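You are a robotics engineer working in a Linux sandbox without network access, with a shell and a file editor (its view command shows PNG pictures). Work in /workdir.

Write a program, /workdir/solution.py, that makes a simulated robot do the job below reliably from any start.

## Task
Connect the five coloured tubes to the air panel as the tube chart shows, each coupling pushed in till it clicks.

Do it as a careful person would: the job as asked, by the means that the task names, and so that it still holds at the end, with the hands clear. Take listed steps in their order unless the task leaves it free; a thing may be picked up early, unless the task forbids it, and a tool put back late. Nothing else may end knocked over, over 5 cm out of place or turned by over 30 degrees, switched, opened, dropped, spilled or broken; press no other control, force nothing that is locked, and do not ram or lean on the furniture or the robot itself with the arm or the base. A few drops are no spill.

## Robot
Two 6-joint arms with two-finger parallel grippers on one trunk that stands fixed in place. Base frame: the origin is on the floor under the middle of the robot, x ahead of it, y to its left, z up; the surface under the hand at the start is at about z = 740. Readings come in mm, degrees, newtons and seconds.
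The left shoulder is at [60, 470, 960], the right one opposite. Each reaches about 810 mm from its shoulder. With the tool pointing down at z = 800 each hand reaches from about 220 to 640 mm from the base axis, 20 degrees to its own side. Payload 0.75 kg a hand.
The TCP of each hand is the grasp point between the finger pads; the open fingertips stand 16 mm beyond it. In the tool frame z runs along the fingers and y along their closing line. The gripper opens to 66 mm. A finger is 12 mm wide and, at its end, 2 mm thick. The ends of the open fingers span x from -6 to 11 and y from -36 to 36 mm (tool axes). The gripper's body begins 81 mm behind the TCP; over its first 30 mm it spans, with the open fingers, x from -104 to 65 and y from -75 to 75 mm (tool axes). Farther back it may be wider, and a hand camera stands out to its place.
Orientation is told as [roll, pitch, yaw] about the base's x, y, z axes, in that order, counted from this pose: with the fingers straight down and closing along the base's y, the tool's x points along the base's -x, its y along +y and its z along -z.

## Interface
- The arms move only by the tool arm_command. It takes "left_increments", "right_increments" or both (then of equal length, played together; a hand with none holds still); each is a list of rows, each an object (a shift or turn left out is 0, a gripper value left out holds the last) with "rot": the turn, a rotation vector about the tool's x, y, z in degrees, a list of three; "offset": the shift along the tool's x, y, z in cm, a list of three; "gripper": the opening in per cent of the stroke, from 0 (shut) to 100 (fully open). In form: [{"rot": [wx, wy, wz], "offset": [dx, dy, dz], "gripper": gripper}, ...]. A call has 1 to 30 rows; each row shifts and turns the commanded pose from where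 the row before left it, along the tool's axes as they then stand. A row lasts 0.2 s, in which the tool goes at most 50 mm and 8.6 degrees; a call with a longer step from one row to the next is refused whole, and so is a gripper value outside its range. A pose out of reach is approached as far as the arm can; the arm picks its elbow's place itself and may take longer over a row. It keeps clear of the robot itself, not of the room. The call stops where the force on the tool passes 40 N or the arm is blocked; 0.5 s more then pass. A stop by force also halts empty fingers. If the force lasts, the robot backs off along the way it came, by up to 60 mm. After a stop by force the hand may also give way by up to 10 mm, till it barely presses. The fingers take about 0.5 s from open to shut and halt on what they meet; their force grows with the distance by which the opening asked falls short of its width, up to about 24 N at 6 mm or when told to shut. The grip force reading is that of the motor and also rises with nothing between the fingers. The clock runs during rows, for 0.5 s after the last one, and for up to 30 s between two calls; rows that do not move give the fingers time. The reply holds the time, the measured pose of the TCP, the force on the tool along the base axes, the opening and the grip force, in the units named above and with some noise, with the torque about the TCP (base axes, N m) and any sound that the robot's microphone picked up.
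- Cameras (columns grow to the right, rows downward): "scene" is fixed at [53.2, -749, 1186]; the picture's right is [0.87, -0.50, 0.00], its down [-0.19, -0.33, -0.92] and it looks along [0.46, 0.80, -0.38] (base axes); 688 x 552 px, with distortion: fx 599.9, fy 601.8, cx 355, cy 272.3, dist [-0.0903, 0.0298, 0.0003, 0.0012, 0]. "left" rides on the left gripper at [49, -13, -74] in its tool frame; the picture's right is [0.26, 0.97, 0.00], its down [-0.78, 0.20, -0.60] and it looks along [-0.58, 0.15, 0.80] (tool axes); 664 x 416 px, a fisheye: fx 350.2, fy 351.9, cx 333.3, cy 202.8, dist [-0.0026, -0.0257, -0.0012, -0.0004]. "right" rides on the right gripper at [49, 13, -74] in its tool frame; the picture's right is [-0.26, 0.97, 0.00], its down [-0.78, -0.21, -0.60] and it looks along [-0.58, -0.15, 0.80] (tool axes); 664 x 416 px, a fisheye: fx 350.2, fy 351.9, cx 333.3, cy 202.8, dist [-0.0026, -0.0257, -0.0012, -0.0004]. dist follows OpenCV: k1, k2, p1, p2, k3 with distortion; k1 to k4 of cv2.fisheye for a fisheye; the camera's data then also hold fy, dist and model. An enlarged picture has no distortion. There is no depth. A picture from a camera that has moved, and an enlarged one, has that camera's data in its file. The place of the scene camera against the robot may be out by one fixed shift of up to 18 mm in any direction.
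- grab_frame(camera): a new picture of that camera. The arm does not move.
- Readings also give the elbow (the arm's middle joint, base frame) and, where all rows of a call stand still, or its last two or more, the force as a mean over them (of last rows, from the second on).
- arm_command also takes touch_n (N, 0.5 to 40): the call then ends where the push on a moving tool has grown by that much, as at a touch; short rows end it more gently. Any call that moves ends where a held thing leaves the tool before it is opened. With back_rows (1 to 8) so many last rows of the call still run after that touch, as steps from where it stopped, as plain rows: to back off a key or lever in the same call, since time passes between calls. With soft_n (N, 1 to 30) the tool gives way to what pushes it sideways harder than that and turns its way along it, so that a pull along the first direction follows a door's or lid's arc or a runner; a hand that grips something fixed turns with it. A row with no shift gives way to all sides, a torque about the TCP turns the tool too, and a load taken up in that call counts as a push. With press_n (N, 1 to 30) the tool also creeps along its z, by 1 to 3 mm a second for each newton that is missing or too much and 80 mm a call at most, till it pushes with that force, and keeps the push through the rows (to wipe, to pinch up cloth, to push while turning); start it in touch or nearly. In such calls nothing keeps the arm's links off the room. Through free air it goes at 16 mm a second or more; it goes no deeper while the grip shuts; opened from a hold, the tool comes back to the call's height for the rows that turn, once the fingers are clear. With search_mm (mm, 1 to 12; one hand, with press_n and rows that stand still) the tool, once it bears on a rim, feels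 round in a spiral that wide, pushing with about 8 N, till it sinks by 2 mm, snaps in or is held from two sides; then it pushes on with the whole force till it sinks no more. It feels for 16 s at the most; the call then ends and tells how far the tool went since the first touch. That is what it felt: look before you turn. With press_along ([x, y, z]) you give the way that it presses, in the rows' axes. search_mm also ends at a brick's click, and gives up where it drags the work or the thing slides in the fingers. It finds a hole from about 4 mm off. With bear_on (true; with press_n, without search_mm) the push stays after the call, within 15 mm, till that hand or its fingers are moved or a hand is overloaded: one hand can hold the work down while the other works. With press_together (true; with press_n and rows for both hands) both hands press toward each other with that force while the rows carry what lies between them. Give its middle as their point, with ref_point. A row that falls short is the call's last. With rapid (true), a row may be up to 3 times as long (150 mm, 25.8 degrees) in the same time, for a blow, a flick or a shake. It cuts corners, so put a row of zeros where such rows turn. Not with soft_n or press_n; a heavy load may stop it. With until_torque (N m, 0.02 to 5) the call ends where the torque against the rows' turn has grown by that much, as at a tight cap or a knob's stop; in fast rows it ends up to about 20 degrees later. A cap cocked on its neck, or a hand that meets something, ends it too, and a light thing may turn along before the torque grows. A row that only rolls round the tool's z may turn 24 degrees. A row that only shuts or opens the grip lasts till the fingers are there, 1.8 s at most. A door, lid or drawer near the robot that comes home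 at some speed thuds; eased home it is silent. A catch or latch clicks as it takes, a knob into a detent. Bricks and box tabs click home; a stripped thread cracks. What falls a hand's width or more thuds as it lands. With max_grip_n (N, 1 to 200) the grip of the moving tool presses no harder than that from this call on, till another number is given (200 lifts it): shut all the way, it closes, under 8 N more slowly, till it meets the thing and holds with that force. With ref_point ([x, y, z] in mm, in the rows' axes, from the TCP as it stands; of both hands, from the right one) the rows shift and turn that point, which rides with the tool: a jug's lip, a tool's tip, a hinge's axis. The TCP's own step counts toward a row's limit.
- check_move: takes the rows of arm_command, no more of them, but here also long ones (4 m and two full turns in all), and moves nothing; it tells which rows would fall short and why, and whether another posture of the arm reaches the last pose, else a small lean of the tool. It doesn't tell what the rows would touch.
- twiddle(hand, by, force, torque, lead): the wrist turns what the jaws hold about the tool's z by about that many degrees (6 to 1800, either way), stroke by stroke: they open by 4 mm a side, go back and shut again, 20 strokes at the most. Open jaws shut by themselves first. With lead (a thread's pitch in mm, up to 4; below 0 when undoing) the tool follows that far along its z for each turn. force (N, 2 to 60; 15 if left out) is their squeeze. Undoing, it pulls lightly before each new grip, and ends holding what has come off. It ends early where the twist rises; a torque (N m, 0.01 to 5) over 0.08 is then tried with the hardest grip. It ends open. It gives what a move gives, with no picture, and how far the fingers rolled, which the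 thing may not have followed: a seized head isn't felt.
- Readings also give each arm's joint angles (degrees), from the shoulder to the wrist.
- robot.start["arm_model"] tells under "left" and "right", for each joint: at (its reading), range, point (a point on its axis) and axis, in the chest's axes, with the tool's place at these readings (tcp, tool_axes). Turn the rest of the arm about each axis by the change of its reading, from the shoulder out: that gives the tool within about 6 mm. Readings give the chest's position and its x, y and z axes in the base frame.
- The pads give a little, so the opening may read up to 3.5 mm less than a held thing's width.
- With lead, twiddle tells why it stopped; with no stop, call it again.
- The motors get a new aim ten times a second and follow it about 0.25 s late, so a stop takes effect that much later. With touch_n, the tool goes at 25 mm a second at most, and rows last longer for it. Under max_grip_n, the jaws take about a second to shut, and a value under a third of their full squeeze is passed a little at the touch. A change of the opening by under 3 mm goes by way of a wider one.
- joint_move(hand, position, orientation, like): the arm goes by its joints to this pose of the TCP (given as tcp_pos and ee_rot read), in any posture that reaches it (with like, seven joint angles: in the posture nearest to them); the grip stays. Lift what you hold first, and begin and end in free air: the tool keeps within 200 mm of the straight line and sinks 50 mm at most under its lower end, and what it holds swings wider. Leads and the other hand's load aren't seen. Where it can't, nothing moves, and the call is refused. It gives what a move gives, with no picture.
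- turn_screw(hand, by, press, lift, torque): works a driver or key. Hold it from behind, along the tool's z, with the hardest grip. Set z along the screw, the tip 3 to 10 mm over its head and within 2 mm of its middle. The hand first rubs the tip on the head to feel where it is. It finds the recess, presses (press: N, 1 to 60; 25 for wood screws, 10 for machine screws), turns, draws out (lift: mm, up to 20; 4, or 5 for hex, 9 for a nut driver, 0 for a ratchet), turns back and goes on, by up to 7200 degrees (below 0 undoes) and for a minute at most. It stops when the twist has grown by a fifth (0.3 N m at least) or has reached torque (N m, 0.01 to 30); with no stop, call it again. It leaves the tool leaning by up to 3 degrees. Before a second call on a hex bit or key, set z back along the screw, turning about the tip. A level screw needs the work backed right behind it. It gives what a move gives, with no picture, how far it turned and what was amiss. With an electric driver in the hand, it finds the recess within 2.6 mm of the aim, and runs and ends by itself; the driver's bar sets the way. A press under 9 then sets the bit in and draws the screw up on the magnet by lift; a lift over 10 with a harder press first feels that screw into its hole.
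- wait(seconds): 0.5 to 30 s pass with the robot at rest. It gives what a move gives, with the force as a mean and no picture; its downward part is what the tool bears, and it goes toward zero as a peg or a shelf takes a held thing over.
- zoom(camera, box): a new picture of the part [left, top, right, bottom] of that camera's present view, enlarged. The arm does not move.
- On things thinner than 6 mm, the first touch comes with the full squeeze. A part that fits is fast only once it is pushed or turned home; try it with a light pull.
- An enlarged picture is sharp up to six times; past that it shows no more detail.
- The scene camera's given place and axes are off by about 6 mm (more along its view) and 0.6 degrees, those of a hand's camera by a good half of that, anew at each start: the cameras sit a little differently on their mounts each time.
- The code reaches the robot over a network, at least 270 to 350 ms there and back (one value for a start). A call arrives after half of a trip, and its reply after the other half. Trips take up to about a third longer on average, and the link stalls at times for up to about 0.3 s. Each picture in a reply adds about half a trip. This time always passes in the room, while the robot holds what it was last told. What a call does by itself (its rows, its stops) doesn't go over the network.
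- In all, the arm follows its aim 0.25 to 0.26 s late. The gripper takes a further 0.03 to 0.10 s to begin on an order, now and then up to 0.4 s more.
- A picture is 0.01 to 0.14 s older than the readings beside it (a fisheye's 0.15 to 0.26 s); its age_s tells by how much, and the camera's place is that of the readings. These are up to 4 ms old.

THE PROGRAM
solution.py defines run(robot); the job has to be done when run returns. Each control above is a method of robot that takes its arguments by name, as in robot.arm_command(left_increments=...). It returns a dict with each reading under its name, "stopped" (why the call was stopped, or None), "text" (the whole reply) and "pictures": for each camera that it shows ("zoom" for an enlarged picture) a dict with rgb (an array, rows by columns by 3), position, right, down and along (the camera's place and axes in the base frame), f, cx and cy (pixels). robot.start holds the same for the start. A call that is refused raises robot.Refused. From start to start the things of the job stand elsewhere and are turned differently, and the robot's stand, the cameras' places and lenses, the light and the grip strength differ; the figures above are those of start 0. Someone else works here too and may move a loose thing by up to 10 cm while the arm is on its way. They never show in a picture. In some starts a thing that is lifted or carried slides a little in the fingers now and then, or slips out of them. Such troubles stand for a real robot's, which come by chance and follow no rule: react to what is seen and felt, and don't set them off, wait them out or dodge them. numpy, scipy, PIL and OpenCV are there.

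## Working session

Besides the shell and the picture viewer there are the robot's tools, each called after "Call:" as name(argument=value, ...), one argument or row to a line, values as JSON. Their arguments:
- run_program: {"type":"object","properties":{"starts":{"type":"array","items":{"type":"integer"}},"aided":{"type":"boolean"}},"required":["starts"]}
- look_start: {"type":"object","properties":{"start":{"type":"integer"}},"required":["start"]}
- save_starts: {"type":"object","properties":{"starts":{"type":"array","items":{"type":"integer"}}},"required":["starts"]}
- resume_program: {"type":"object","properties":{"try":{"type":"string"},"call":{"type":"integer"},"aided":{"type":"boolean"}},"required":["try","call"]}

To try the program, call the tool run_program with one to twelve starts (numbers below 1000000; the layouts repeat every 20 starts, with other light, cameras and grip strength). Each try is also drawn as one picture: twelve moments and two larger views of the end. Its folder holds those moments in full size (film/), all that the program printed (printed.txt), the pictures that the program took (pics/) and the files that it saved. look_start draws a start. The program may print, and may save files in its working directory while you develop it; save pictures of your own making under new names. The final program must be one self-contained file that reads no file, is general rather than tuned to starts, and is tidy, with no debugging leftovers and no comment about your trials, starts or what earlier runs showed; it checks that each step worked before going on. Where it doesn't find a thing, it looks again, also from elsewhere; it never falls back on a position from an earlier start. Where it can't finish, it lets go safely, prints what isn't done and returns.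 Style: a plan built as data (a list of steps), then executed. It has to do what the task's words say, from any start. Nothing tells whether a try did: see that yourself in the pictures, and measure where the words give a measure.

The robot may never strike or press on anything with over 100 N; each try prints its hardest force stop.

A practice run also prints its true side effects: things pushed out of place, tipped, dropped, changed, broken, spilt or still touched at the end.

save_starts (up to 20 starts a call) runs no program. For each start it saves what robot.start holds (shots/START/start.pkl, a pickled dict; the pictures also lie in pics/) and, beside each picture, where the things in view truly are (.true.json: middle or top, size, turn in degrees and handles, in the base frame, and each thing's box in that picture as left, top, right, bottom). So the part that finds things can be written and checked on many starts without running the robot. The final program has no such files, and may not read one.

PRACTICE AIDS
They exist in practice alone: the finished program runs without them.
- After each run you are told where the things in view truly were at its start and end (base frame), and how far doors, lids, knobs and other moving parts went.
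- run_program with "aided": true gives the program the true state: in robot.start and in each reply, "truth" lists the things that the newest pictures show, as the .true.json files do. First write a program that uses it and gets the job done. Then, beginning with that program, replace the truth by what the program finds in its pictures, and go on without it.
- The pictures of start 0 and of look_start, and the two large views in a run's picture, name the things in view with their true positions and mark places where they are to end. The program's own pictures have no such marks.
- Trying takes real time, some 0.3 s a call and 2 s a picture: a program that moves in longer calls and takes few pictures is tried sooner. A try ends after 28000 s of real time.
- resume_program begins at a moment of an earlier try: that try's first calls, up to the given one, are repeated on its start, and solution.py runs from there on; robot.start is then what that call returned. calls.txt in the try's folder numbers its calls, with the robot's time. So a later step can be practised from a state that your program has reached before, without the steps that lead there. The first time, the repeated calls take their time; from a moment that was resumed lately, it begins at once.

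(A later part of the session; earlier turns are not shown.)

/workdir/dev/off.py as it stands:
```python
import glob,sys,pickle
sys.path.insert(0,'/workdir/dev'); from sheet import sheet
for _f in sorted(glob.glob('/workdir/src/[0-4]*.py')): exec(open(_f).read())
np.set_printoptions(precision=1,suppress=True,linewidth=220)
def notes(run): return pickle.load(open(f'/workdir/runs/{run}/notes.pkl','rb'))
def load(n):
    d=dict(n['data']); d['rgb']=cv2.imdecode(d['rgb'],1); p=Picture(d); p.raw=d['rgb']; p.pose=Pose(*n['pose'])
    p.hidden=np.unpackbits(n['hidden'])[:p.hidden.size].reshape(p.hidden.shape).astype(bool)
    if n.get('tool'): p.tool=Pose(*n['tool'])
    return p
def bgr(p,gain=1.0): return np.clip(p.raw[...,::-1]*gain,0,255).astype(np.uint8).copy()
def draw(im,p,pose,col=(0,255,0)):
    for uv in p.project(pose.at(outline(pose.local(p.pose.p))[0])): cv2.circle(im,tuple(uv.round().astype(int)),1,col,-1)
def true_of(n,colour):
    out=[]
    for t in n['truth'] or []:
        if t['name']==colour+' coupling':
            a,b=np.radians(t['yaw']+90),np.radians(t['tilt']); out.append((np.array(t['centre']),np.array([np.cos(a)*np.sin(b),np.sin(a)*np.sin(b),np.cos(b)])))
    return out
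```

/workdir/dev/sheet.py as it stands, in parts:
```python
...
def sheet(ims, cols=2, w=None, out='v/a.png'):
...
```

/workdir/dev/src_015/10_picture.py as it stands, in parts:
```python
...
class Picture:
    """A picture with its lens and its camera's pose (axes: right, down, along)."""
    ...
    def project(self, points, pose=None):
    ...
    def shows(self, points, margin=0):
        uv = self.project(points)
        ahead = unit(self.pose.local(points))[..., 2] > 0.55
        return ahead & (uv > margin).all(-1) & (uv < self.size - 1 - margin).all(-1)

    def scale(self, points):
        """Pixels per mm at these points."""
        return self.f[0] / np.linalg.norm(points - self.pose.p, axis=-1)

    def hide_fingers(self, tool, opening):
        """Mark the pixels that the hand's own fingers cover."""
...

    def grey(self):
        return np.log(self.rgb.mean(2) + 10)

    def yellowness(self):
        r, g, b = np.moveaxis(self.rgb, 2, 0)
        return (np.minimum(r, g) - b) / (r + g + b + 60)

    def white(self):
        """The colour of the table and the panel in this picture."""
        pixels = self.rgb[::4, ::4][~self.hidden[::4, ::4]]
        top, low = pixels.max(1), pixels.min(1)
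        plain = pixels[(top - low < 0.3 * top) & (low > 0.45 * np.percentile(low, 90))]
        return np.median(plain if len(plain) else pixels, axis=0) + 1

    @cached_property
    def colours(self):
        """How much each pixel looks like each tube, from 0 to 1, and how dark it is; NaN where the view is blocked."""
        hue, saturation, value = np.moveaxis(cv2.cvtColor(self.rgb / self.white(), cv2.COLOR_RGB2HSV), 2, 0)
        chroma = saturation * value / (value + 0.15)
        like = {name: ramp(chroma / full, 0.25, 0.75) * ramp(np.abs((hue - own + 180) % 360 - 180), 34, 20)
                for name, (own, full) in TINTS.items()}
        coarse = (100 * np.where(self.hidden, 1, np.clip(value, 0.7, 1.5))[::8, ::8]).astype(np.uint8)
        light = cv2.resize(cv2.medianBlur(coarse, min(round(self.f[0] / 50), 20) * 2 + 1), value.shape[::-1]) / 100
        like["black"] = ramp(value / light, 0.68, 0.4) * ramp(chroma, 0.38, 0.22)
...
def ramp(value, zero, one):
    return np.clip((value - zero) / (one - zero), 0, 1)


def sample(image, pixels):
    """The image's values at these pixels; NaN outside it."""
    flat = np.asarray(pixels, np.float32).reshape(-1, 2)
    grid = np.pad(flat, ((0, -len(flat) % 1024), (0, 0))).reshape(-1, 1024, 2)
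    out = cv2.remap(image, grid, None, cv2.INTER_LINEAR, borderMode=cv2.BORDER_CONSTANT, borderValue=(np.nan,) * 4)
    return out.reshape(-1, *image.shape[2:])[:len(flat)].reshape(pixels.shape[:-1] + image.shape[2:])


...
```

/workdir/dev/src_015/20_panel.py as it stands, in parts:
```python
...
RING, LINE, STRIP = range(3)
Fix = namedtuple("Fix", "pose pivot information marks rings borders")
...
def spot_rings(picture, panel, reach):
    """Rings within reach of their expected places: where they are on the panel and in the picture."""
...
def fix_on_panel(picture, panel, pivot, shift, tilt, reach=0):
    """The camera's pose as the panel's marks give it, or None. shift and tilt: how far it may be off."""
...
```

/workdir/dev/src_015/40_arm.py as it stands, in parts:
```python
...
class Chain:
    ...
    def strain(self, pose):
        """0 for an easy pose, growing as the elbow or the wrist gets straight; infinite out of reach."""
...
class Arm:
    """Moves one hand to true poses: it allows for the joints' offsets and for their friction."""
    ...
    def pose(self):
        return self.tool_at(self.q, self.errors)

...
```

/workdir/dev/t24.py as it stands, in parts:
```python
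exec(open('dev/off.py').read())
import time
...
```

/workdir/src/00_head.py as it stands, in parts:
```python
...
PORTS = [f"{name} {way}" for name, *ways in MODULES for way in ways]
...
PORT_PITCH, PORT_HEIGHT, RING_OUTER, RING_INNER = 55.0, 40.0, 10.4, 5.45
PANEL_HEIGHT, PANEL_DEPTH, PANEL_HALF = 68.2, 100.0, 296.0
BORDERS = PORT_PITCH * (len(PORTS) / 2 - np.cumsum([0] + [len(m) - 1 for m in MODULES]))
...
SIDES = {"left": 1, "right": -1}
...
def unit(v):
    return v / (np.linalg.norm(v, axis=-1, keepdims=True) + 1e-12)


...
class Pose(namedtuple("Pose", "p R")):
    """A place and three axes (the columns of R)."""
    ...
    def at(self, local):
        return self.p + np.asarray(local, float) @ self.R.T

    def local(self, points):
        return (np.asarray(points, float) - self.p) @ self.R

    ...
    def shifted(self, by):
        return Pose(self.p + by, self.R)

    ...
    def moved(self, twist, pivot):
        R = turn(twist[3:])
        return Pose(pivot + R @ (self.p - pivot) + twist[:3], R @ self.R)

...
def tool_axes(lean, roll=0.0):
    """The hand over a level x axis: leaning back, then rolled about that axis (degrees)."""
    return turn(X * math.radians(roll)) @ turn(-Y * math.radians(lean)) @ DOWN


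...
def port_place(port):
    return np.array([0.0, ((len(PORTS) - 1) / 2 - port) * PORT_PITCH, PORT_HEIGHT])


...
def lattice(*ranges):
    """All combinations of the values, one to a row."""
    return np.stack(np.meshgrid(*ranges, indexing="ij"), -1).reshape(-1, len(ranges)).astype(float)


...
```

```bash
cd /workdir; for s in 30 37; do echo == $s; cut -c1-330 runs/017_start$s/dbg.txt | head -30; done; cat src/20_panel.py
```

```text
== 30
[0] panel 16.89 [547.1 -73.2 740. ]
[3] first [(-31, 253, 106, -38), (-33, 254, 106, -40), (22, 274, 106, -11), (-87, 274, 106, -6), (23, 274, 106, -11), None, None, None, None, None, (-23, 45, 8, -48), (-32, 254, 107, -38), (22, 275, 106, -9), (-77, 43, 8, -52), (33, 43, 8, -43)]
[5] panel 15.26 [547.1 -73.2 740. ]
[7] first [(-34, 268, 123, -38), (-35, 268, 123, -40), (20, 290, 124, -2), (-90, 288, 123, 2), (20, 289, 124, -2), None, (-13, 55, 0, -54), None, (-59, 51, 0, -48), (51, 51, 0, -48), (-34, 269, 124, -38), (-35, 269, 124, -40), (20, 290, 125, -2), (-90, 288, 123, 2), (20, 289, 124, -2)]
[10] panel 8.78 [ 540.9 -123.4  740. ]
[13] panel 12.86 [ 532.5 -101.5  740. ]
[15] first [(3, 283, 110, -7), (-43, 39, 15, -40), (20, 33, 15, -67), (-51, 262, 110, -42), (59, 272, 109, -38), (3, 282, 109, -9), (-50, 261, 110, -42), (4, 280, 110, -9), (-51, 260, 109, -42), (59, 272, 109, -38), (-2, 33, 0, -69), (-27, 42, 0, -37), (26, 39, 0, -69), (-65, 34, 0, -68), (56, 32, 0, -88)]
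[18] panel 9.15 [ 534.2 -114.7  740. ]
[21] panel 13.68 [ 530.  -107.5  740. ]
[23] first [(-6, 273, 103, -8), (-7, 275, 103, -8), (48, 260, 103, -38), (-60, 247, 101, -38), (49, 261, 103, -36), (-6, 275, 104, -8), (-7, 275, 103, -8), (48, 261, 103, -38), (-60, 247, 102, -38), (49, 261, 104, -36), None, None, None, None, (60, 21, 0, -90)]
[26] panel 8.64 [ 567.5 -128.   740. ]
[29] panel 11.76 [537.6 -99.1 740. ]
[31] first [(6, 283, 109, -6), (-48, 259, 109, -44), (6, 284, 109, -6), (-49, 260, 109, -44), (61, 273, 110, -38), (6, 282, 109, -8), (-48, 259, 108, -44), (6, 282, 109, -8), (-49, 259, 109, -44), (61, 270, 109, -40), (6, 284, 110, -6), (-64, 46, 8, -38), (-16, 49, 7, -42), (-49, 259, 109, -44), (61, 270, 108, -38)]
[31] real time 59.34 cpu 8.82 seated None
== 37
[0] panel 10.75 [540. -70. 740.]
[3] first [(-23, 260, 107, -36), (-24, 263, 108, -36), (31, 286, 108, -12), (-79, 282, 106, -12), (31, 282, 106, -12), (-23, 259, 106, -36), (-24, 262, 108, -36), (31, 285, 108, -12), (-79, 283, 107, -12), (31, 283, 107, -12), (-2, 24, 0, -43), (-22, 28, 0, -65), (30, 23, 0, -69), None, None]
[5] panel 10.82 [540. -70. 740.]
[7] first [(-21, 262, 113, -40), (-22, 262, 113, -40), (32, 286, 113, -9), (-78, 286, 113, -9), (32, 286, 113, -9), (-21, 262, 113, -40), (-22, 262, 113, -38), (32, 285, 113, -9), (-78, 285, 113, -9), (32, 285, 113, -9), (-7, 21, 0, -40), (-20, 29, 0, -64), (29, 27, 0, -40), (-49, 26, 0, -52), (61, 26, 0, -59)]
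[10] panel 12.73 [538.  -84.1 740. ]
[13] first [(21, 289, 115, -17), (-32, 272, 115, -43), (22, 290, 115, -17), (-33, 269, 114, -43), (76, 270, 115, -58), (22, 289, 115, -17), (-32, 271, 115, -43), (22, 289, 115, -17), (-33, 270, 115, -43), (75, 271, 115, -58), (7, 31, 0, -33), (-19, 26, 0, -59), (24, 17, 0, -64), (-62, 26, 0, -65), (48, 26, 0, -82)]
[15] panel 12.82 [552.6 -99.5 740. ]
[17] first [(8, 260, 94, -27), (-26, 152, 1, -33), (30, 153, 0, -41), (-48, 247, 94, -46), (62, 251, 94, -55), (8, 260, 94, -27), (-47, 247, 94, -46), (8, 261, 94, -27), (-48, 247, 94, -46), (62, 251, 94, -55), (8, 259, 93, -27), (-43, 62, 6, -39), (19, 53, 5, -78), (-47, 247, 94, -46), (62, 251, 94, -55)]
[20] panel 9.41 [531.  -90.4 740. ]
[23] panel 16.23 [555.1 -99.6 740. ]
[25] first [(8, 262, 91, -15), (-48, 239, 91, -48), (8, 262, 91, -15), (-48, 239, 91, -48), (62, 250, 91, -46), (2, 37, 0, -66), (-19, 36, 0, -50), (14, 43, 1, -44), None, (56, 34, 0, -86), (8, 262, 91, -15), (-47, 50, 8, -42), (16, 49, 1, -67), (-48, 238, 91, -48), (62, 250, 91, -46)]
[28] panel 17.72 [542.5 -87.5 740. ]
[31] first [(13, 284, 106, -14), (-41, 254, 105, -40), (14, 283, 105, -14), (-42, 258, 107, -40), (68, 265, 106, -50), (13, 285, 106, -14), (-41, 254, 105, -40), (14, 283, 105, -14), (-42, 258, 107, -40), (68, 266, 106, -50), None, (-26, 37, 0, -61), (30, 46, 0, -68), None, None]
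[33] panel 15.83 [552.6 -99.5 740. ]
[35] first [(8, 260, 86, -15), (-27, 155, 0, -26), (31, 149, 0, -37), (-49, 238, 86, -48), (62, 245, 86, -50), (8, 261, 86, -15), (-48, 236, 86, -46), (8, 259, 86, -17), (-49, 237, 86, -48), (62, 246, 86, -48), (8, 260, 86, -15), (-48, 235, 86, -48), (8, 258, 86, -19), (-49, 238, 86, -46), (62, 245, 86, -50)]
[35] real time 61.79 cpu 10.71 seated None

# ---------------------------------------------------------------- the panel

RING, LINE, STRIP = range(3)
Fix = namedtuple("Fix", "pose pivot information marks rings borders")


def panel_marks():
    """Points on the panel's printed edges: place, normal in the face, the face's normal, kind."""
    marks = []
    for port in range(len(PORTS)):
        for radius, sign, number in ((RING_OUTER, 1, 28), (RING_INNER, -1, 12)):
            for angle in np.linspace(0, 2 * np.pi, number, endpoint=False):
                out = Y * math.cos(angle) + Z * math.sin(angle)
                marks.append((port_place(port) + radius * out, sign * out, -X, RING))
    for left, right in zip(BORDERS[:-1] - FRAME_GAP, BORDERS[1:] + FRAME_GAP):
        for y in np.arange(left - 4, right + 3, -5.0):
            marks += [([0, y, z], Z, -X, LINE) for z in FRAME_HEIGHTS]
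            marks += [([x, y, PANEL_HEIGHT], out, Z, STRIP) for x, out in zip(NAME_STRIP, (-X, X))]
            marks.append(([FRAME_ON_TOP, y, PANEL_HEIGHT], X, Z, LINE))
        for y, out in ((left, Y), (right, -Y)):
            marks += [([0, y, z], out, -X, LINE) for z in np.arange(22, 60, 4.0)]
            marks += [([x, y + 0.4 * out[1], PANEL_HEIGHT], out, Z, STRIP) for x in np.arange(28, 46, 3.0)]
    return [np.array(column) for column in zip(*marks)]


MARKS = panel_marks()


def spot_panel(picture):
    """The best place for the panel in an overview, by its name strips and rings: (score, pose)."""
    cell = 2.5

    def band(image, start, end, axis):
        width = max(1, round((end - start) / cell))
        mean = cv2.blur(image, (width, 1) if axis else (1, width), borderType=cv2.BORDER_REPLICATE)
        return np.roll(mean, -round((start + end) / 2 / cell), axis)

    def beside(image, y):
        return np.roll(image, -round(y / cell), 1)

    grey, yellow = picture.grey(), picture.yellowness()
    grid = np.stack(np.meshgrid(np.arange(350, 800, cell), np.arange(-700, 700, cell), [TABLE_Z], indexing="ij"), -1)[:, :, 0]
    half, rim, best = BORDERS[0], round((BORDERS[0] + 60) / cell), (-np.inf, None)
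    for yaw in np.radians(np.arange(-18, 18.1, 1.5)):
        floor = grid @ turn(Z * yaw).T
        top = np.nan_to_num(sample(grey, picture.project(floor + Z * PANEL_HEIGHT)))
        strip = band(top, NAME_STRIP[0] + 1, NAME_STRIP[1] - 1, 0)
        dark = ramp(np.minimum(band(top, 0, 24, 0), band(top, 49, 56, 0)) - strip, 0, 0.35)
        gap = ramp(strip - np.maximum(band(strip, 4, 10, 1), band(strip, -10, -4, 1)), 0, 0.3)
        front = band(np.nan_to_num(sample(yellow, picture.project(floor + Z * PORT_HEIGHT))), -10, 10, 0)
        ring = ramp(band(front, -10, 10, 1) - np.maximum(band(front, 15, 35, 1), band(front, -35, -15, 1)), 0, 0.06)
        gap, ring = cv2.dilate(gap, np.ones((1, 3))), cv2.dilate(ring, np.ones((3, 3)))
        score = 10 * band(dark, -half, half, 1) - band(dark, half + 5, half + 60, 1) - band(dark, -half - 60, -half - 5, 1)
        score += sum(beside(gap, y) for y in BORDERS[1:-1])
        score += sum(beside(ring, port_place(i)[1]) * (1 if 0 <= i < len(PORTS) else -1) for i in range(-1, len(PORTS) + 1))
        score, floor = score[:-25, rim:-rim], floor[:-25, rim:-rim]
        at = np.unravel_index(score.argmax(), score.shape)
        if score[at] > best[0]:
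            best = (float(score[at]), Pose(floor[at], turn(Z * yaw)))
    return best


def spot_rings(picture, panel, reach):
    """Rings within reach of their expected places: where they are on the panel and in the picture."""
    k = np.arange(-15, 16)
    radius = np.hypot(*np.meshgrid(k, k))
    template = ((radius > RING_INNER) & (radius < RING_OUTER)).astype(np.float32)
    side, up = np.meshgrid(*[np.arange(-reach - 15, reach + 16)] * 2)
    yellow, found = picture.yellowness(), []
    for port in range(len(PORTS)):
        centre = panel.at(port_place(port))
        sight = unit(centre - picture.pose.p)
        if sight @ panel.R[:, 0] > 0.5 and sight @ picture.pose.R[:, 2] > 0.55:
            pixels = picture.project(panel.at(port_place(port) + side[..., None] * Y + up[..., None] * Z))
            patch = np.nan_to_num(sample(yellow, pixels))
            match = cv2.matchTemplate(patch, template, cv2.TM_CCOEFF_NORMED)
            match *= cv2.matchTemplate(patch, template, cv2.TM_CCOEFF) > 5
            v, u = np.unravel_index(match.argmax(), match.shape)
            if match[v, u] > 0.65:
                found.append((centre, pixels[v + 15, u + 15]))
    return found


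def fix_on_panel(picture, panel, pivot, shift, tilt, reach=0):
    """The camera's pose as the panel's marks give it, or None. shift and tilt: how far it may be off."""
    start, x = picture.pose, np.zeros(6)
    sigma = np.repeat([shift, math.radians(tilt)], 3)

    def settle(x, points, targets, across, noise, weight=1.0, softs=(8, 4, 2, 2)):
        def misses(x):
            return ((picture.project(points, start.moved(x, pivot)) - targets) * across).sum(1) / noise
        result = fit(misses, x, sigma, weight, softs)
        picture.pose = start.moved(result[0], pivot)
        return result

    try:
        for span in (reach, min(reach, 12)) if reach else ():
            rings = spot_rings(picture, panel, span)
            if rings:
                points, targets = (np.repeat(column, 2, axis=0) for column in zip(*rings))
                across = np.tile(np.eye(2), (len(rings), 1))
                x = settle(x, points, targets, across, 0.7 * picture.scale(points), softs=(1e3, 20, 8, 4, 2))[0]
        points, normals, faces, kinds = panel.at(MARKS[0]), MARKS[1] @ panel.R.T, MARKS[2] @ panel.R.T, MARKS[3]
        keep = picture.shows(points) & ((unit(picture.pose.p - points) * faces).sum(1) > 0.3)
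        if keep.sum() < 15:
            return None
        points, normals, faces, kinds = points[keep], normals[keep], faces[keep], kinds[keep]
        image = np.dstack([picture.grey(), picture.yellowness()])
        image[picture.hidden] = np.nan
        for span in (3.0, 2.5, 2.0, 1.5, 1.0, 1.0):
            profiles, uv, across, step, weight = cross_sections(picture, image, points, np.cross(normals, faces), normals)
            grey, light = profiles[..., 0], np.exp(profiles[..., 0])
            response = np.choose(kinds[:, None], [
                fall(profiles[..., 1]) / 0.045,
                (np.minimum(grey[:, :-8], grey[:, 8:]) - grey[:, 4:-4]) / 0.12,
                -fall(light) / (0.25 * np.nan_to_num(light).max(1, keepdims=True) + 1)])
            scale = picture.scale(points)
            where, height = nearest_edges(response, step, span * scale * np.where(kinds == LINE, 0.7, 1))
            use = height > 0.5
            if use.sum() < 15:
                return None
            targets = uv + across * (where * step)[:, None]
            noise = span * np.maximum(0.2 * scale, 0.45)
            x, information, r = settle(x, points[use], targets[use], across[use], noise[use], weight[use])
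        good = np.abs(r) < 2
        if good.mean() < 0.75:
            return None
        border = (kinds != RING) & (np.abs(normals @ panel.R[:, 1]) > 0.9)
        marks, rings, borders = (int(mask[use][good].sum()) for mask in (kinds >= 0, kinds == RING, border))
        missed = int((border & np.isfinite(sample(image, uv)[:, 0])).sum()) - borders
        return Fix(picture.pose, start.moved(x, pivot).at(start.local(pivot)), information, marks, rings, borders - missed)
    finally:
        picture.pose = start
```

```bash
cd /workdir; for s in 31 34; do echo == $s; grep -E 'CAL|first|panel' runs/017_start$s/dbg.txt | cut -c1-300 | head; grep -E -B4 -A1 'push False' runs/017_start$s/dbg.txt | head -24 | cut -c1-330; done
```

```text
== 31
[0] panel 16.60 [525.3  -6.3 740. ]
[3] first [(2, 14, 0, -93), (-18, 17, 0, -78), (33, 16, 0, -68), None, None, (-9, 322, 136, -6), (-9, 321, 135, -6), (47, 293, 135, -21), (-64, 305, 136, -3), (47, 294, 136, -21), (11, 27, 5, -94), (-23, 58, 3, -91), None, None, None]
[5] panel 8.74 [696.7  81.6 740. ]
[7] panel 12.82 [569.6  22.4 740. ]
[9] first [(21, 311, 150, -26), (-34, 265, 121, -23), (21, 310, 149, -27), (-34, 268, 123, -23), (76, 298, 152, -29), (0, 34, 0, -79), (-23, 34, 0, -43), (31, 37, 0, -83), (-52, 30, 0, -54), (55, 31, 0, -57), (21, 311, 150, -26), (-34, 265, 122, -23), (21, 311, 150, -27), (-34, 269, 124, -23), (76, 
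[12] panel 12.99 [532.5 -90.  740. ]
[14] first [(18, 306, 118, 24), (-37, 265, 118, -39), (19, 305, 118, 24), (-37, 265, 118, -39), (73, 272, 117, -42), (18, 306, 118, 24), (-37, 263, 117, -41), (19, 305, 118, 24), (-37, 265, 119, -39), (73, 273, 118, -42), (18, 306, 118, 24), (18, 307, 119, 24), (73, 273, 119, -42), (-37, 266, 119, -
[17] first [(14, 239, 102, -28), (-37, 267, 111, -10), (15, 239, 102, -28), (-37, 267, 110, -8), (67, 178, 70, -4), (14, 238, 102, -28), (-37, 266, 111, -12), (15, 239, 102, -28), (-37, 267, 110, -8), (67, 179, 70, -2), (-5, 25, 0, -88), (-18, 28, 1, -78), (32, 23, 0, -57), (-55, 31, 0, -73), (56, 2
[29] CAL left 6 [-0.3  0.2 -0.4  2.2 -0.4 -2.5  0.  -0. ] [ 0.4 -0.9 -1.2] [ 549.2 -115.7  740.1] -0.18
[32] first [(-6, 307, 120, 43), (-6, 309, 121, 43), (49, 274, 126, -43), (-61, 269, 126, -47), (50, 277, 127, -40), (-6, 75, 0, -56), (-24, 81, 0, -43), (25, 68, 0, -53), None, (60, 76, 0, -76), (-6, 308, 121, 43), (-6, 308, 121, 43), (49, 275, 126, -40), (-60, 269, 126, -47), (50, 277, 126, -38)]
[127]   down [-1.6  2.7 -0.8] [-1.5 -0.7  2.1]
[128]   width 14.50 squeeze 32.90
[134]   held [ 0.8  0.4 12.8] moved [-1.8  0.4  0.5] 2.51 err [-1.1 -3.9 -0.5] 3 pitch 2 head -1 share 0.85
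[134]   port [0. 0. 0.] None cost 0.08
[147]   push False -0.4/1(0.9,-0.3) 1.2/1(0.2,0.3) 2.5/-1(0.4,0.7) 3.2/1(-2.2,0.3) 6.4/0(-1.5,0.5) 9.5/1(-0.2,0.8) 11.8/1(-1.0,1.4) 14.6/0(-1.7,0.9) 17.0/1(-1.2,1.5) 19.6/2(-1.3,0.7)
[151]   pull -6.38 -1.51
[155]   held [ 0.6  0.4 13.2] moved [-0.2 -0.   0.3] 0.34 err [-0.9 -4.  -1. ] 1 pitch 0 head 0 share 0.82
[155]   port [0. 0. 0.] None cost 0.07
[168]   push False -1.5/-1(-0.1,-0.0) -1.0/-0(-0.2,0.2) 0.5/-1(-0.8,-0.0) 2.2/-0(0.1,0.1) 4.3/0(-0.3,0.6) 7.3/0(-1.0,1.5) 9.8/-1(-1.0,1.3) 13.0/-0(-1.5,0.4) 15.7/0(-0.3,1.3) 18.1/-1(-1.1,1.4)
[172]   pull -6.99 -0.51
[176]   held [ 0.8  0.4 12.8] moved [ 0.2  0.  -0.3] 0.63 err [-1.2 -3.4 -0.2] 1 pitch 0 head 0 share 0.86
[176]   port [0. 0. 0.] None cost 0.07
[188]   push False 0.2/0(0.4,0.1) 1.6/-0(0.2,-0.3) 2.3/1(0.3,0.2) 4.6/0(-1.1,0.7) 7.9/1(-0.8,1.5) 10.9/2(-1.3,1.4) 13.1/0(-1.4,1.4) 15.2/1(-1.5,-0.1) 18.9/1(-1.0,1.5)
[191]   pull -3.17 -0.71
[195]   held [ 0.7  0.4 12.9] moved [-0.  -0.   0.1] 0.23 err [-1.3 -3.7 -0.1] 1 pitch 0 head 0 share 0.85
[195]   port [0. 0. 0.] None cost 0.06
[209]   push False -1.6/-0(-0.5,-0.2) -0.8/-0(0.1,-0.4) 1.3/1(0.4,-0.0) 2.0/1(-0.3,-0.1) 3.2/0(0.1,0.0) 6.1/1(-0.6,1.3) 8.7/1(-0.6,1.0) 11.7/1(-1.6,1.4) 14.1/1(-1.5,1.0) 17.3/1(-1.1,1.5) 19.1/0(-1.2,1.1)
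[212]   pull -3.94 -1.41
[216]   held [ 0.8  0.4 12.8] moved [ 0.1  0.  -0.2] 0.22 err [-1.6 -3.7  0. ] 1 pitch 0 head 0 share 0.86
[216]   port [0. 0. 0.] None cost 0.06
[229]   push False -1.0/-1(-0.2,-0.6) 0.4/-2(0.5,0.3) 1.1/-2(0.2,0.0) 3.0/-2(-1.0,0.1) 5.2/-1(-0.7,0.5) 7.8/-2(-1.1,1.2) 10.6/-0(-1.6,1.3) 12.6/-2(-1.3,0.7) 15.3/-1(-1.5,0.9) 17.7/-0(-1.2,0.9)
[231]   pull -5.54 1.50
[235]   held [ 0.8  0.4 12.9] moved [-0.  -0.   0.1] 0.18 err [-0.9 -3.9 -0.5] 1 pitch 0 head -1 share 0.85
[235]   port [0. 0. 0.] None cost 0.06
== 34
[0] panel 15.58 [575.7 -19.9 740. ]
[3] first [(28, 326, 166, -28), (-27, 345, 165, -26), (28, 323, 165, -28), (-27, 348, 166, -26), (83, 318, 166, -48), (9, 70, 0, -70), (-34, 83, 0, -65), (32, 73, 0, -51), (-53, 72, 0, -63), (52, 67, 0, -56), (-26, 349, 167, -26), (-27, 346, 165, -26), (28, 324, 165, -28), (-82, 302, 146, -44), (28,
[5] panel 15.71 [575.7 -19.9 740. ]
[7] first [None, None, None, (-58, 53, 0, -62), (53, 57, 0, -62), None, None, None, None, None, (-14, 350, 177, 3), (-14, 349, 177, 2), (41, 279, 151, -49), (-69, 309, 180, -64), (41, 280, 152, -49)]
[10] panel 13.69 [550.4   8.1 740. ]
[12] first [(12, 286, 100, 4), (-43, 250, 92, -4), (12, 286, 99, 5), (-44, 251, 92, -2), (67, 256, 100, -18), (12, 287, 100, 4), (-43, 250, 92, -4), (12, 286, 99, 5), (-44, 251, 92, -2), (67, 257, 99, -16), (12, 285, 99, 4), (-43, 251, 92, -2), (12, 287, 100, 5), (-44, 251, 92, -2), (67, 256, 100, -
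[15] panel 12.51 [ 534.8 -124.7  740. ]
[17] first [(-16, 286, 115, 12), (-17, 287, 115, 14), (38, 265, 118, -40), (-71, 259, 119, -30), (39, 268, 120, -39), (-16, 288, 116, 14), (-70, 263, 120, -30), (-15, 285, 114, 10), (-71, 260, 119, -30), (39, 269, 120, -39), (-13, 28, 0, -76), (-36, 31, 0, -39), (17, 29, 0, -88), (-54, 29, 0, -44), 
[20] first [(-23, 255, 104, -24), (-24, 255, 104, -24), (30, 191, 72, -11), (-76, 274, 103, -16), (31, 192, 72, -11), (-23, 254, 103, -24), (-24, 254, 103, -24), (30, 192, 72, -9), (-76, 275, 105, -16), (31, 191, 72, -11), (4, 27, 0, -39), (-31, 26, 0, -43), (21, 25, 0, -33), None, None]
[32] CAL left 6 [-0.   0.3 -0.2  0.2 -0.4  0.3  0.2 -0.1] [ 6.  -0.6 -5.3] [ 553.8 -109.5  740. ] 0.22
[396]   down [ 0.4 -0.5 -1. ] [-3.9 -1.   2.6]
[397]   width 14.50 squeeze 32.90
[404]   held [-3.8  0.2 17.8] moved [-1.6  0.2  2.7] 2.61 err [10.5  3.1  0.3] 5 pitch 2 head 1 share 0.76
[404]   port [0. 0. 0.] None cost 0.11
[417]   push False -0.4/1(-0.3,0.0) -0.5/-1(-1.6,-0.6) 1.6/0(-0.4,0.7) 3.4/-1(-0.2,0.4) 4.7/-0(-0.1,0.7) 7.6/1(-0.3,0.9) 10.0/-1(-1.3,1.3) 12.7/0(-0.9,1.7) 15.8/1(-2.1,0.1) 19.3/0(-0.9,0.8)
[421]   pull -5.23 1.22
[425]   held [-3.9  0.3 18. ] moved [-0.1  0.1  0.2] 1.33 err [10.4  2.9 -1. ] 2 pitch 1 head 1 share 0.83
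[425]   port [0. 0. 0.] None cost 0.08
[437]   push False -0.6/1(-0.2,-0.1) 2.3/1(0.8,0.8) 4.7/1(-0.8,0.7) 6.8/1(-1.6,0.6) 9.9/1(-0.9,0.9) 11.4/0(-0.9,1.0) 14.1/-0(-1.6,1.0) 16.5/1(-1.2,1.4) 20.8/2(-1.0,1.4)
[441]   pull -4.19 -1.27
[445]   held [-3.9  0.3 18. ] moved [-0.  -0.   0.1] 0.13 err [10.1  2.8 -0.9] 1 pitch 0 head 0 share 0.82
[445]   port [0. 0. 0.] None cost 0.08
[458]   push False -1.3/-1(0.6,0.2) 0.5/-0(0.1,-0.6) 0.8/0(0.2,-0.4) 2.6/-0(-0.7,0.9) 5.9/-0(-0.8,1.2) 7.6/-0(-2.3,1.0) 11.0/-0(-2.0,0.9) 13.6/-2(-0.7,0.5) 14.9/-1(-0.7,1.1) 18.6/0(-0.8,1.5)
[462]   pull -5.61 -1.19
[466]   held [-3.7  0.3 17.8] moved [ 0.2  0.  -0.3] 0.15 err [10.   2.6 -0.5] 1 pitch 0 head 1 share 0.81
[466]   port [0. 0. 0.] None cost 0.08
[479]   push False -1.6/-0(0.0,-0.3) -0.2/0(-0.6,0.5) 2.3/-0(0.5,-1.2) 3.3/-0(0.8,-0.1) 5.3/-1(-1.4,0.1) 7.6/-1(-1.0,1.5) 10.9/1(-0.5,2.7) 13.8/-0(-0.9,1.5) 16.1/1(-1.3,1.0) 18.8/0(-1.4,1.4)
[483]   pull -4.16 -0.39
[487]   held [-3.8  0.3 17.9] moved [-0.1 -0.   0.1] 0.11 err [ 9.9  2.5 -1.2] 1 pitch 0 head 1 share 0.81
[487]   port [0. 0. 0.] None cost 0.08
[508]   push False -0.6/0(0.5,0.1) 0.9/0(-0.8,-0.1) 2.5/1(-0.0,0.6) 4.1/-1(-1.4,0.5) 7.7/0(-0.6,1.2) 10.3/1(-1.3,0.2) 12.4/0(-2.1,1.4) 15.0/2(-1.1,0.3) 14.9/5(-0.8,-0.5) 15.1/9(-0.6,-0.7) 15.2/12(-0.3,-0.9) 15.3/16(0.0,-1.1) 15.3/18(0.5,-1.6) 15.2/19(0.9,-1.8) 15.4/18(0.9,-1.8) 15.4/18(1.4,-2.0) 15.7/19(1.8,-2.3) 15.8/22(2.0,-2.
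[512]   pull -3.70 0.83
[516]   held [-3.6  0.4 17.6] moved [ 0.3  0.1 -0.3] 0.39 err [ 9.2  2.9 -0.5] 1 pitch 0 head 1 share 0.84
[516]   port [0. 0. 0.] None cost 0.08
```

```bash
cd /workdir; python3 - <<'E'
exec(open('dev/off.py').read())
ims=[]
for run in ('017_start30','017_start31','017_start34','017_start37','017_start24','017_start38'):
    N=[n for n in notes(run) if n['tag']=='cal']
    im=cv2.rotate(bgr(load(N[0])),cv2.ROTATE_180); cv2.putText(im,run[4:],(5,20),0,0.6,(0,255,255),2); ims.append(im)
sheet(ims,2)
E
```

```text
(no output)
```

View /workdir/v/a.png

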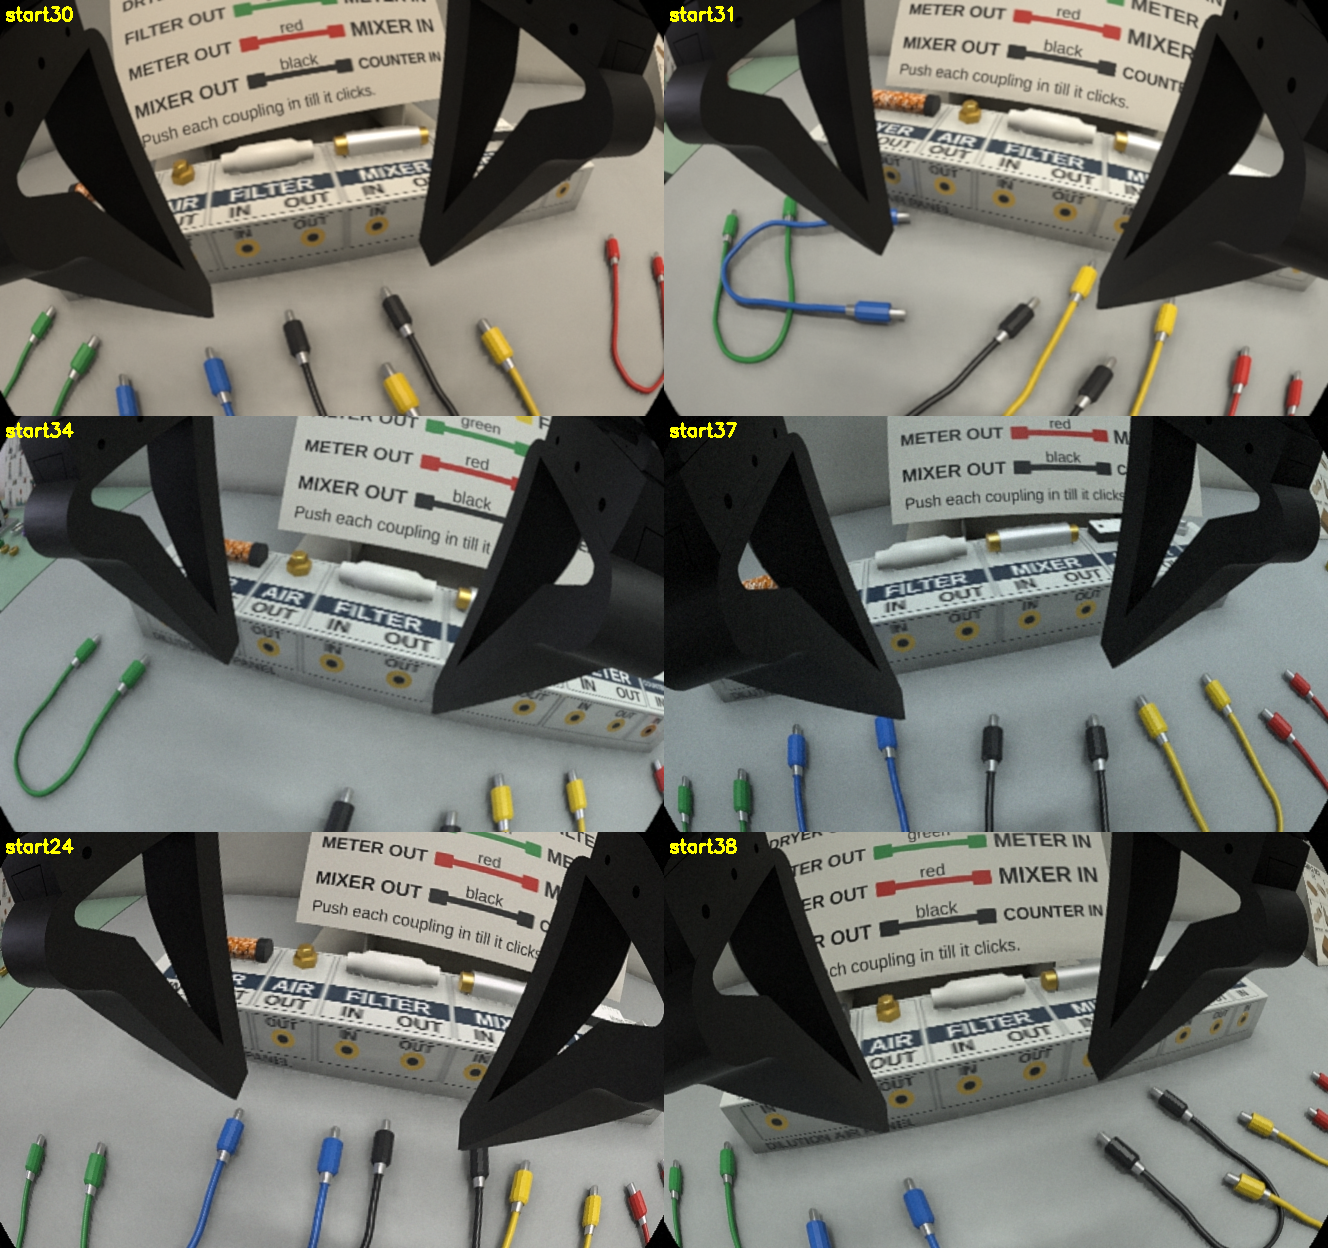

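```bash
cd /workdir; python3 - <<'E'
p='src/20_panel.py'; s=open(p).read()
a=s.index('def spot_rings('); b=s.index('def fix_on_panel(')
s=s[:a]+'''def spot_ring(picture, panel, port, reach):
    """The best match for a ring within reach of that port's place: (how good, its pixel). NaN if the port faces away."""
    sight = unit(panel.at(port_place(port)) - picture.pose.p)
    if sight @ panel.R[:, 0] < 0.5 or sight @ picture.pose.R[:, 2] < 0.55:
        return np.nan, None
    radius = np.hypot(*np.meshgrid(*[np.arange(-15, 16)] * 2))
    template = ((radius > RING_INNER) & (radius < RING_OUTER)).astype(np.float32)
    side, up = np.meshgrid(*[np.arange(-reach - 15, reach + 16)] * 2)
    pixels = picture.project(panel.at(port_place(port) + side[..., None] * Y + up[..., None] * Z))
    patch = np.nan_to_num(sample(picture.yellowness, pixels))
    match = cv2.matchTemplate(patch, template, cv2.TM_CCOEFF_NORMED)
    match *= cv2.matchTemplate(patch, template, cv2.TM_CCOEFF) > 5
    v, u = np.unravel_index(match.argmax(), match.shape)
    return match[v, u], pixels[v + 15, u + 15]


def miscount(picture, panel):
    """By how many ports the camera is farther left than its pose says, and by what margin of evidence.

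    The row of rings ends with the panel, and the name strip is broken between the modules."""
    ports, rings, breaks = np.arange(-5, len(PORTS) + 5), [], []
    grey = np.where(picture.hidden, np.nan, picture.grey).astype(np.float32)
    for port in ports:
        around = panel.at(port_place(port) + lattice([0], (-11, 0, 11), (-11, 0, 11)))
        in_view = picture.shows(around).all() and np.isfinite(sample(grey, picture.project(around))).all()
        rings.append(2 * ramp(spot_ring(picture, panel, port, 4)[0], 0.4, 0.7) - 1 if in_view else 0)
        strip = panel.at(lattice(np.arange(24, 49), port_place(port - 0.5)[1] + np.arange(-12, 13), [PANEL_HEIGHT]))
        darkest = sample(grey, picture.project(strip)).reshape(25, 25).min(0)
        gap = darkest[9:16].max() - np.maximum(darkest[:7].min(), darkest[-7:].min())
        breaks.append(2 * ramp(gap, 0.2, 0.45) - 1 if picture.shows(strip).all() and picture.scale(strip[0]) > 1 else 0)
    rings, breaks, scores = np.nan_to_num(rings), np.nan_to_num(breaks), []
    for offset in range(-4, 5):
        real = ports - offset
        at_border = np.isin(port_place(real[:, None] - 0.5)[1], BORDERS[1:-1]).ravel()
        scores.append((rings @ ((real >= 0) & (real < len(PORTS))) + 0.5 * breaks @ at_border, offset))
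    (second, _), (best, offset) = sorted(scores)[-2:]
    dbg("   rings", rings, "breaks", breaks)  # DEV
    return offset, best - second


'''+s[b:]
s=s.replace("at_border = np.isin(port_place(real[:, None] - 0.5)[1], BORDERS[1:-1]).ravel()","at_border = np.isin([port_place(port - 0.5)[1] for port in real], BORDERS[1:-1])")
s=s.replace('''            rings = spot_rings(picture, panel, span)
''','''            matches = [spot_ring(picture, panel, port, span) for port in range(len(PORTS))]
            rings = [(panel.at(port_place(port)), pixel) for port, (match, pixel) in enumerate(matches) if match > 0.65]
''')
s=s.replace("picture.grey(), picture.yellowness()","picture.grey, picture.yellowness")
s=s.replace('Fix = namedtuple("Fix", "pose pivot information marks rings borders")','Fix = namedtuple("Fix", "pose pivot information marks rings")')
a=s.index("        border = (kinds != RING)"); b=s.index("    finally:")
s=s[:a]+'''        return Fix(picture.pose, start.moved(x, pivot).at(start.local(pivot)), information, good.sum(), (good & (kinds[use] == RING)).sum())
'''+s[b:]
open(p,'w').write(s)
p='src/10_picture.py'; s=open(p).read()
s=s.replace("    def grey(self):","    @cached_property\n    def grey(self):").replace("    def yellowness(self):","    @cached_property\n    def yellowness(self):")
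open(p,'w').write(s)
E
grep -n "grey()\|yellowness()\|borders" src/*.py
cat > dev/t26.py <<'E'
exec(open('dev/off.py').read())
L=[]
def dbg(*a): L.append(a)
import os,re
for run in sorted(glob.glob('runs/01[67]_*')):
    run=run[5:]; out=[]
    for n in [n for n in notes(run) if n['tag']=='cal'][:6]:
        p=load(n); panel=Pose(*n['panel']); start=p.pose; fixes=[]
        for shift in lattice((0,-20,20),(0,-27.5,27.5),[0]):
            p.pose=start.shifted(panel.R@shift); fixes.append(fix_on_panel(p,panel,p.tool.p+panel.R@shift,12,3,22))
        fix=max(filter(None,fixes),key=lambda f:f.rings,default=None)
        if not fix: out.append('none'); continue
        p.pose=fix.pose; k,m=miscount(p,panel)
        y=panel.p[1]+p.tool.p[1]-fix.pivot[1]-55*k
        out.append(f"{y:.0f}/{m:.1f}")
        if run in sys.argv: print(*L[-1])
    print(run,*out)
E
python3 dev/t26.py 017_start31
```

```text
src/50_job.py:69:        """An arm's first fix on the panel. The modules' borders tell which port is which."""
src/50_job.py:78:        fixes = [fix for fix in fixes if fix and fix.marks > 150 and fix.borders > 5]
src/50_job.py:79:        return picture, max(fixes, key=lambda fix: fix.borders + fix.marks / 20, default=None)
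016_start20 2/0.0 -107/0.0 4/0.5 13/0.4 3/0.5 17/0.0
016_start21 2/0.5 4/0.9 2/0.0
016_start22 -252/0.0 4/0.7 0/0.0
016_start23 -104/0.0 2/0.4 -103/0.0
016_start25 -49/0.0 -49/0.0 -35/0.0 -54/0.0 -46/0.4 -49/0.0
016_start26 111/0.0 94/0.0 113/0.0 112/0.0 -11/0.0
016_start28 -96/0.0 -6/0.5 -94/0.0
016_start35 63/0.5 61/0.5 -52/0.0
017_start24 44/0.5 43/0.5 -46/0.0
017_start27 -52/0.0 -47/0.5 -52/0.4
017_start29 -339/1.5 -37/0.6 -50/0.0
017_start30 -41/0.0 -40/0.0 -50/0.0 -47/0.0 -50/0.0
   rings [ 0.  0.  0.  0.  0.  0. -1. -1. -1.  0.  0.  0.  0.  0.  0.  0.  0.  0.  0.  0.] breaks [ 0.   0.   0.   0.   0.   0.  -1.  -1.  -0.9  0.   0.   0.   0.   0.   0.   0.   0.   0.   0.   0. ]
   rings [0. 0. 0. 0. 0. 0. 1. 1. 1. 0. 0. 0. 0. 0. 0. 0. 0. 0. 0. 0.] breaks [ 0.  0.  0.  0.  0.  0.  0.  1. -1.  1.  0.  0.  0.  0.  0.  0.  0.  0.  0.  0.]
   rings [0. 0. 0. 0. 0. 0. 0. 0. 1. 1. 1. 0. 0. 0. 0. 0. 0. 0. 0. 0.] breaks [ 0.   0.   0.   0.   0.   0.   0.   0.   1.  -1.   1.   0.6  0.   0.   0.   0.   0.   0.   0.   0. ]
   rings [0. 0. 0. 0. 0. 1. 1. 1. 0. 0. 0. 0. 0. 0. 0. 0. 0. 0. 0. 0.] breaks [0.  0.  0.  0.  0.  1.  1.  0.3 1.  0.  0.  0.  0.  0.  0.  0.  0.  0.  0.  0. ]
   rings [0. 0. 0. 0. 0. 0. 0. 1. 1. 1. 0. 0. 0. 0. 0. 0. 0. 0. 0. 0.] breaks [ 0.   0.   0.   0.   0.   0.   0.   0.  -1.   1.  -0.9  0.   0.   0.   0.   0.   0.   0.   0.   0. ]
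017_start31 -230/1.0 59/0.0 -52/0.0 55/0.5 -53/0.0
017_start32 64/0.5 64/0.5 -53/0.1
017_start33 11/0.0 7/1.0 -105/0.0
017_start34 62/0.5 47/0.0 52/0.5 -57/0.0 69/1.2 44/0.0
017_start36 -108/0.0 4/0.0 2/0.0
017_start37 -46/0.0 -47/0.0 -50/0.0 -51/0.0 -50/0.0 -46/0.0
017_start38 -103/0.0 -102/0.0 -104/0.0 -101/0.4 -98/0.0
017_start39 55/0.5 55/0.5 -61/0.0
```

```bash
cd /workdir; cat > dev/t27.py <<'E'
exec(open('dev/off.py').read())
def dbg(*a): pass
class R: pass
r=R(); r.start=pickle.load(open('shots/0/start.pkl','rb')); panel=Pose(np.array([550.,0,740]),np.eye(3))
for arm in [Arm(r,h) for h in SIDES]:
  p=Picture(r.start['pictures'][arm.hand])
  for across,dist,lean,aim,op in [(90,200,10,0,66),(250,220,10,0,66),(250,220,10,0,0),(130,220,10,0,0),(130,220,25,50,66),(200,200,30,60,66),(200,200,30,60,0),(200,170,35,70,66),(200,170,35,70,0),(200,200,20,80,0)]:
    Rr=tool_axes(lean); tool=Pose(panel.at([0,arm.side*across,PORT_HEIGHT+aim])+dist*Rr@unit(arm.mount.p),Rr)
    p.pose=tool@arm.mount; p.hide_fingers(tool,op); g=np.where(p.hidden,np.nan,1).astype(np.float32); s=''
    for port in range(-4,14):
        a=panel.at(port_place(port)+lattice([0],(-11,0,11),(-11,0,11))); sight=unit(a[4]-p.pose.p)
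        v=p.shows(a).all() and np.isfinite(sample(g,p.project(a))).all() and sight[0]>0.5
        s+=(str(port) if 0<=port<10 else 'o') if v else '.'
    print(arm.hand,across,dist,lean,aim,op,s,'strain',[round(arm.chain.strain(tool.shifted([dx,dy,0])),1) for dx in (0,-50) for dy in (50,-150)], tool.p)
E
python3 dev/t27.py
```

```text
left 90 200 10 0 66 ......234......... strain [0.0, inf, 0.0, inf] [414.2  61.1 923.9]
left 250 220 10 0 66 ...o01............ strain [0.0, 0.0, 0.0, 0.0] [400.6 218.2 938.3]
left 250 220 10 0 0 .......3456....... strain [0.0, 0.0, 0.0, 0.0] [400.6 218.2 938.3]
left 130 220 10 0 0 .........5678..... strain [0.0, inf, 0.0, inf] [400.6  98.2 938.3]
left 130 220 25 50 66 oo...123...789.... strain [0.0, 1.6, 0.0, 0.3] [364.7  98.2 944.2]
left 200 200 30 60 66 oo..012.4567...... strain [0.0, 0.0, 0.0, 0.0] [373.1 171.1 928.8]
left 200 200 30 60 0 oooo..234567...... strain [0.0, 0.0, 0.0, 0.0] [373.1 171.1 928.8]
left 200 170 35 70 66 oooo0123456....... strain [0.0, 0.0, 0.0, 0.0] [393.7 175.4 912.1]
left 200 170 35 70 0 oooo0123456....... strain [0.0, 0.0, 0.0, 0.0] [393.7 175.4 912.1]
left 200 200 20 80 0 .ooo0.234567...... strain [0.0, 0.0, 0.0, 0.0] [391.2 171.1 978.1]
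right 90 200 10 0 66 .........567...... strain [0.6, 0.0, 0.0, 0.0] [412.5 -62.7 922.7]
right 250 220 10 0 66 ............89o... strain [0.0, 0.0, 0.0, 0.0] [ 398.8 -219.9  936.9]
right 250 220 10 0 0 .......3456....... strain [0.0, 0.0, 0.0, 0.0] [ 398.8 -219.9  936.9]
right 130 220 10 0 0 .....1234......... strain [0.0, 0.0, 0.0, 0.0] [398.8 -99.9 936.9]
right 130 220 25 50 66 ....012...678...oo strain [0.0, 0.0, 0.0, 0.0] [363.3 -99.9 942.4]
right 200 200 30 60 66 ......2345.789..oo strain [0.0, 0.0, 0.0, 0.0] [ 372.  -172.7  927. ]
right 200 200 30 60 0 ......234567..oooo strain [0.0, 0.0, 0.0, 0.0] [ 372.  -172.7  927. ]
right 200 170 35 70 66 .......3456789oooo strain [0.0, 0.0, 0.0, 0.0] [ 392.8 -176.8  910.5]
right 200 170 35 70 0 .......3456789oooo strain [0.0, 0.0, 0.0, 0.0] [ 392.8 -176.8  910.5]
right 200 200 20 80 0 ......234567.9oooo strain [0.0, 0.0, 0.0, 0.0] [ 389.8 -172.7  976.6]
```

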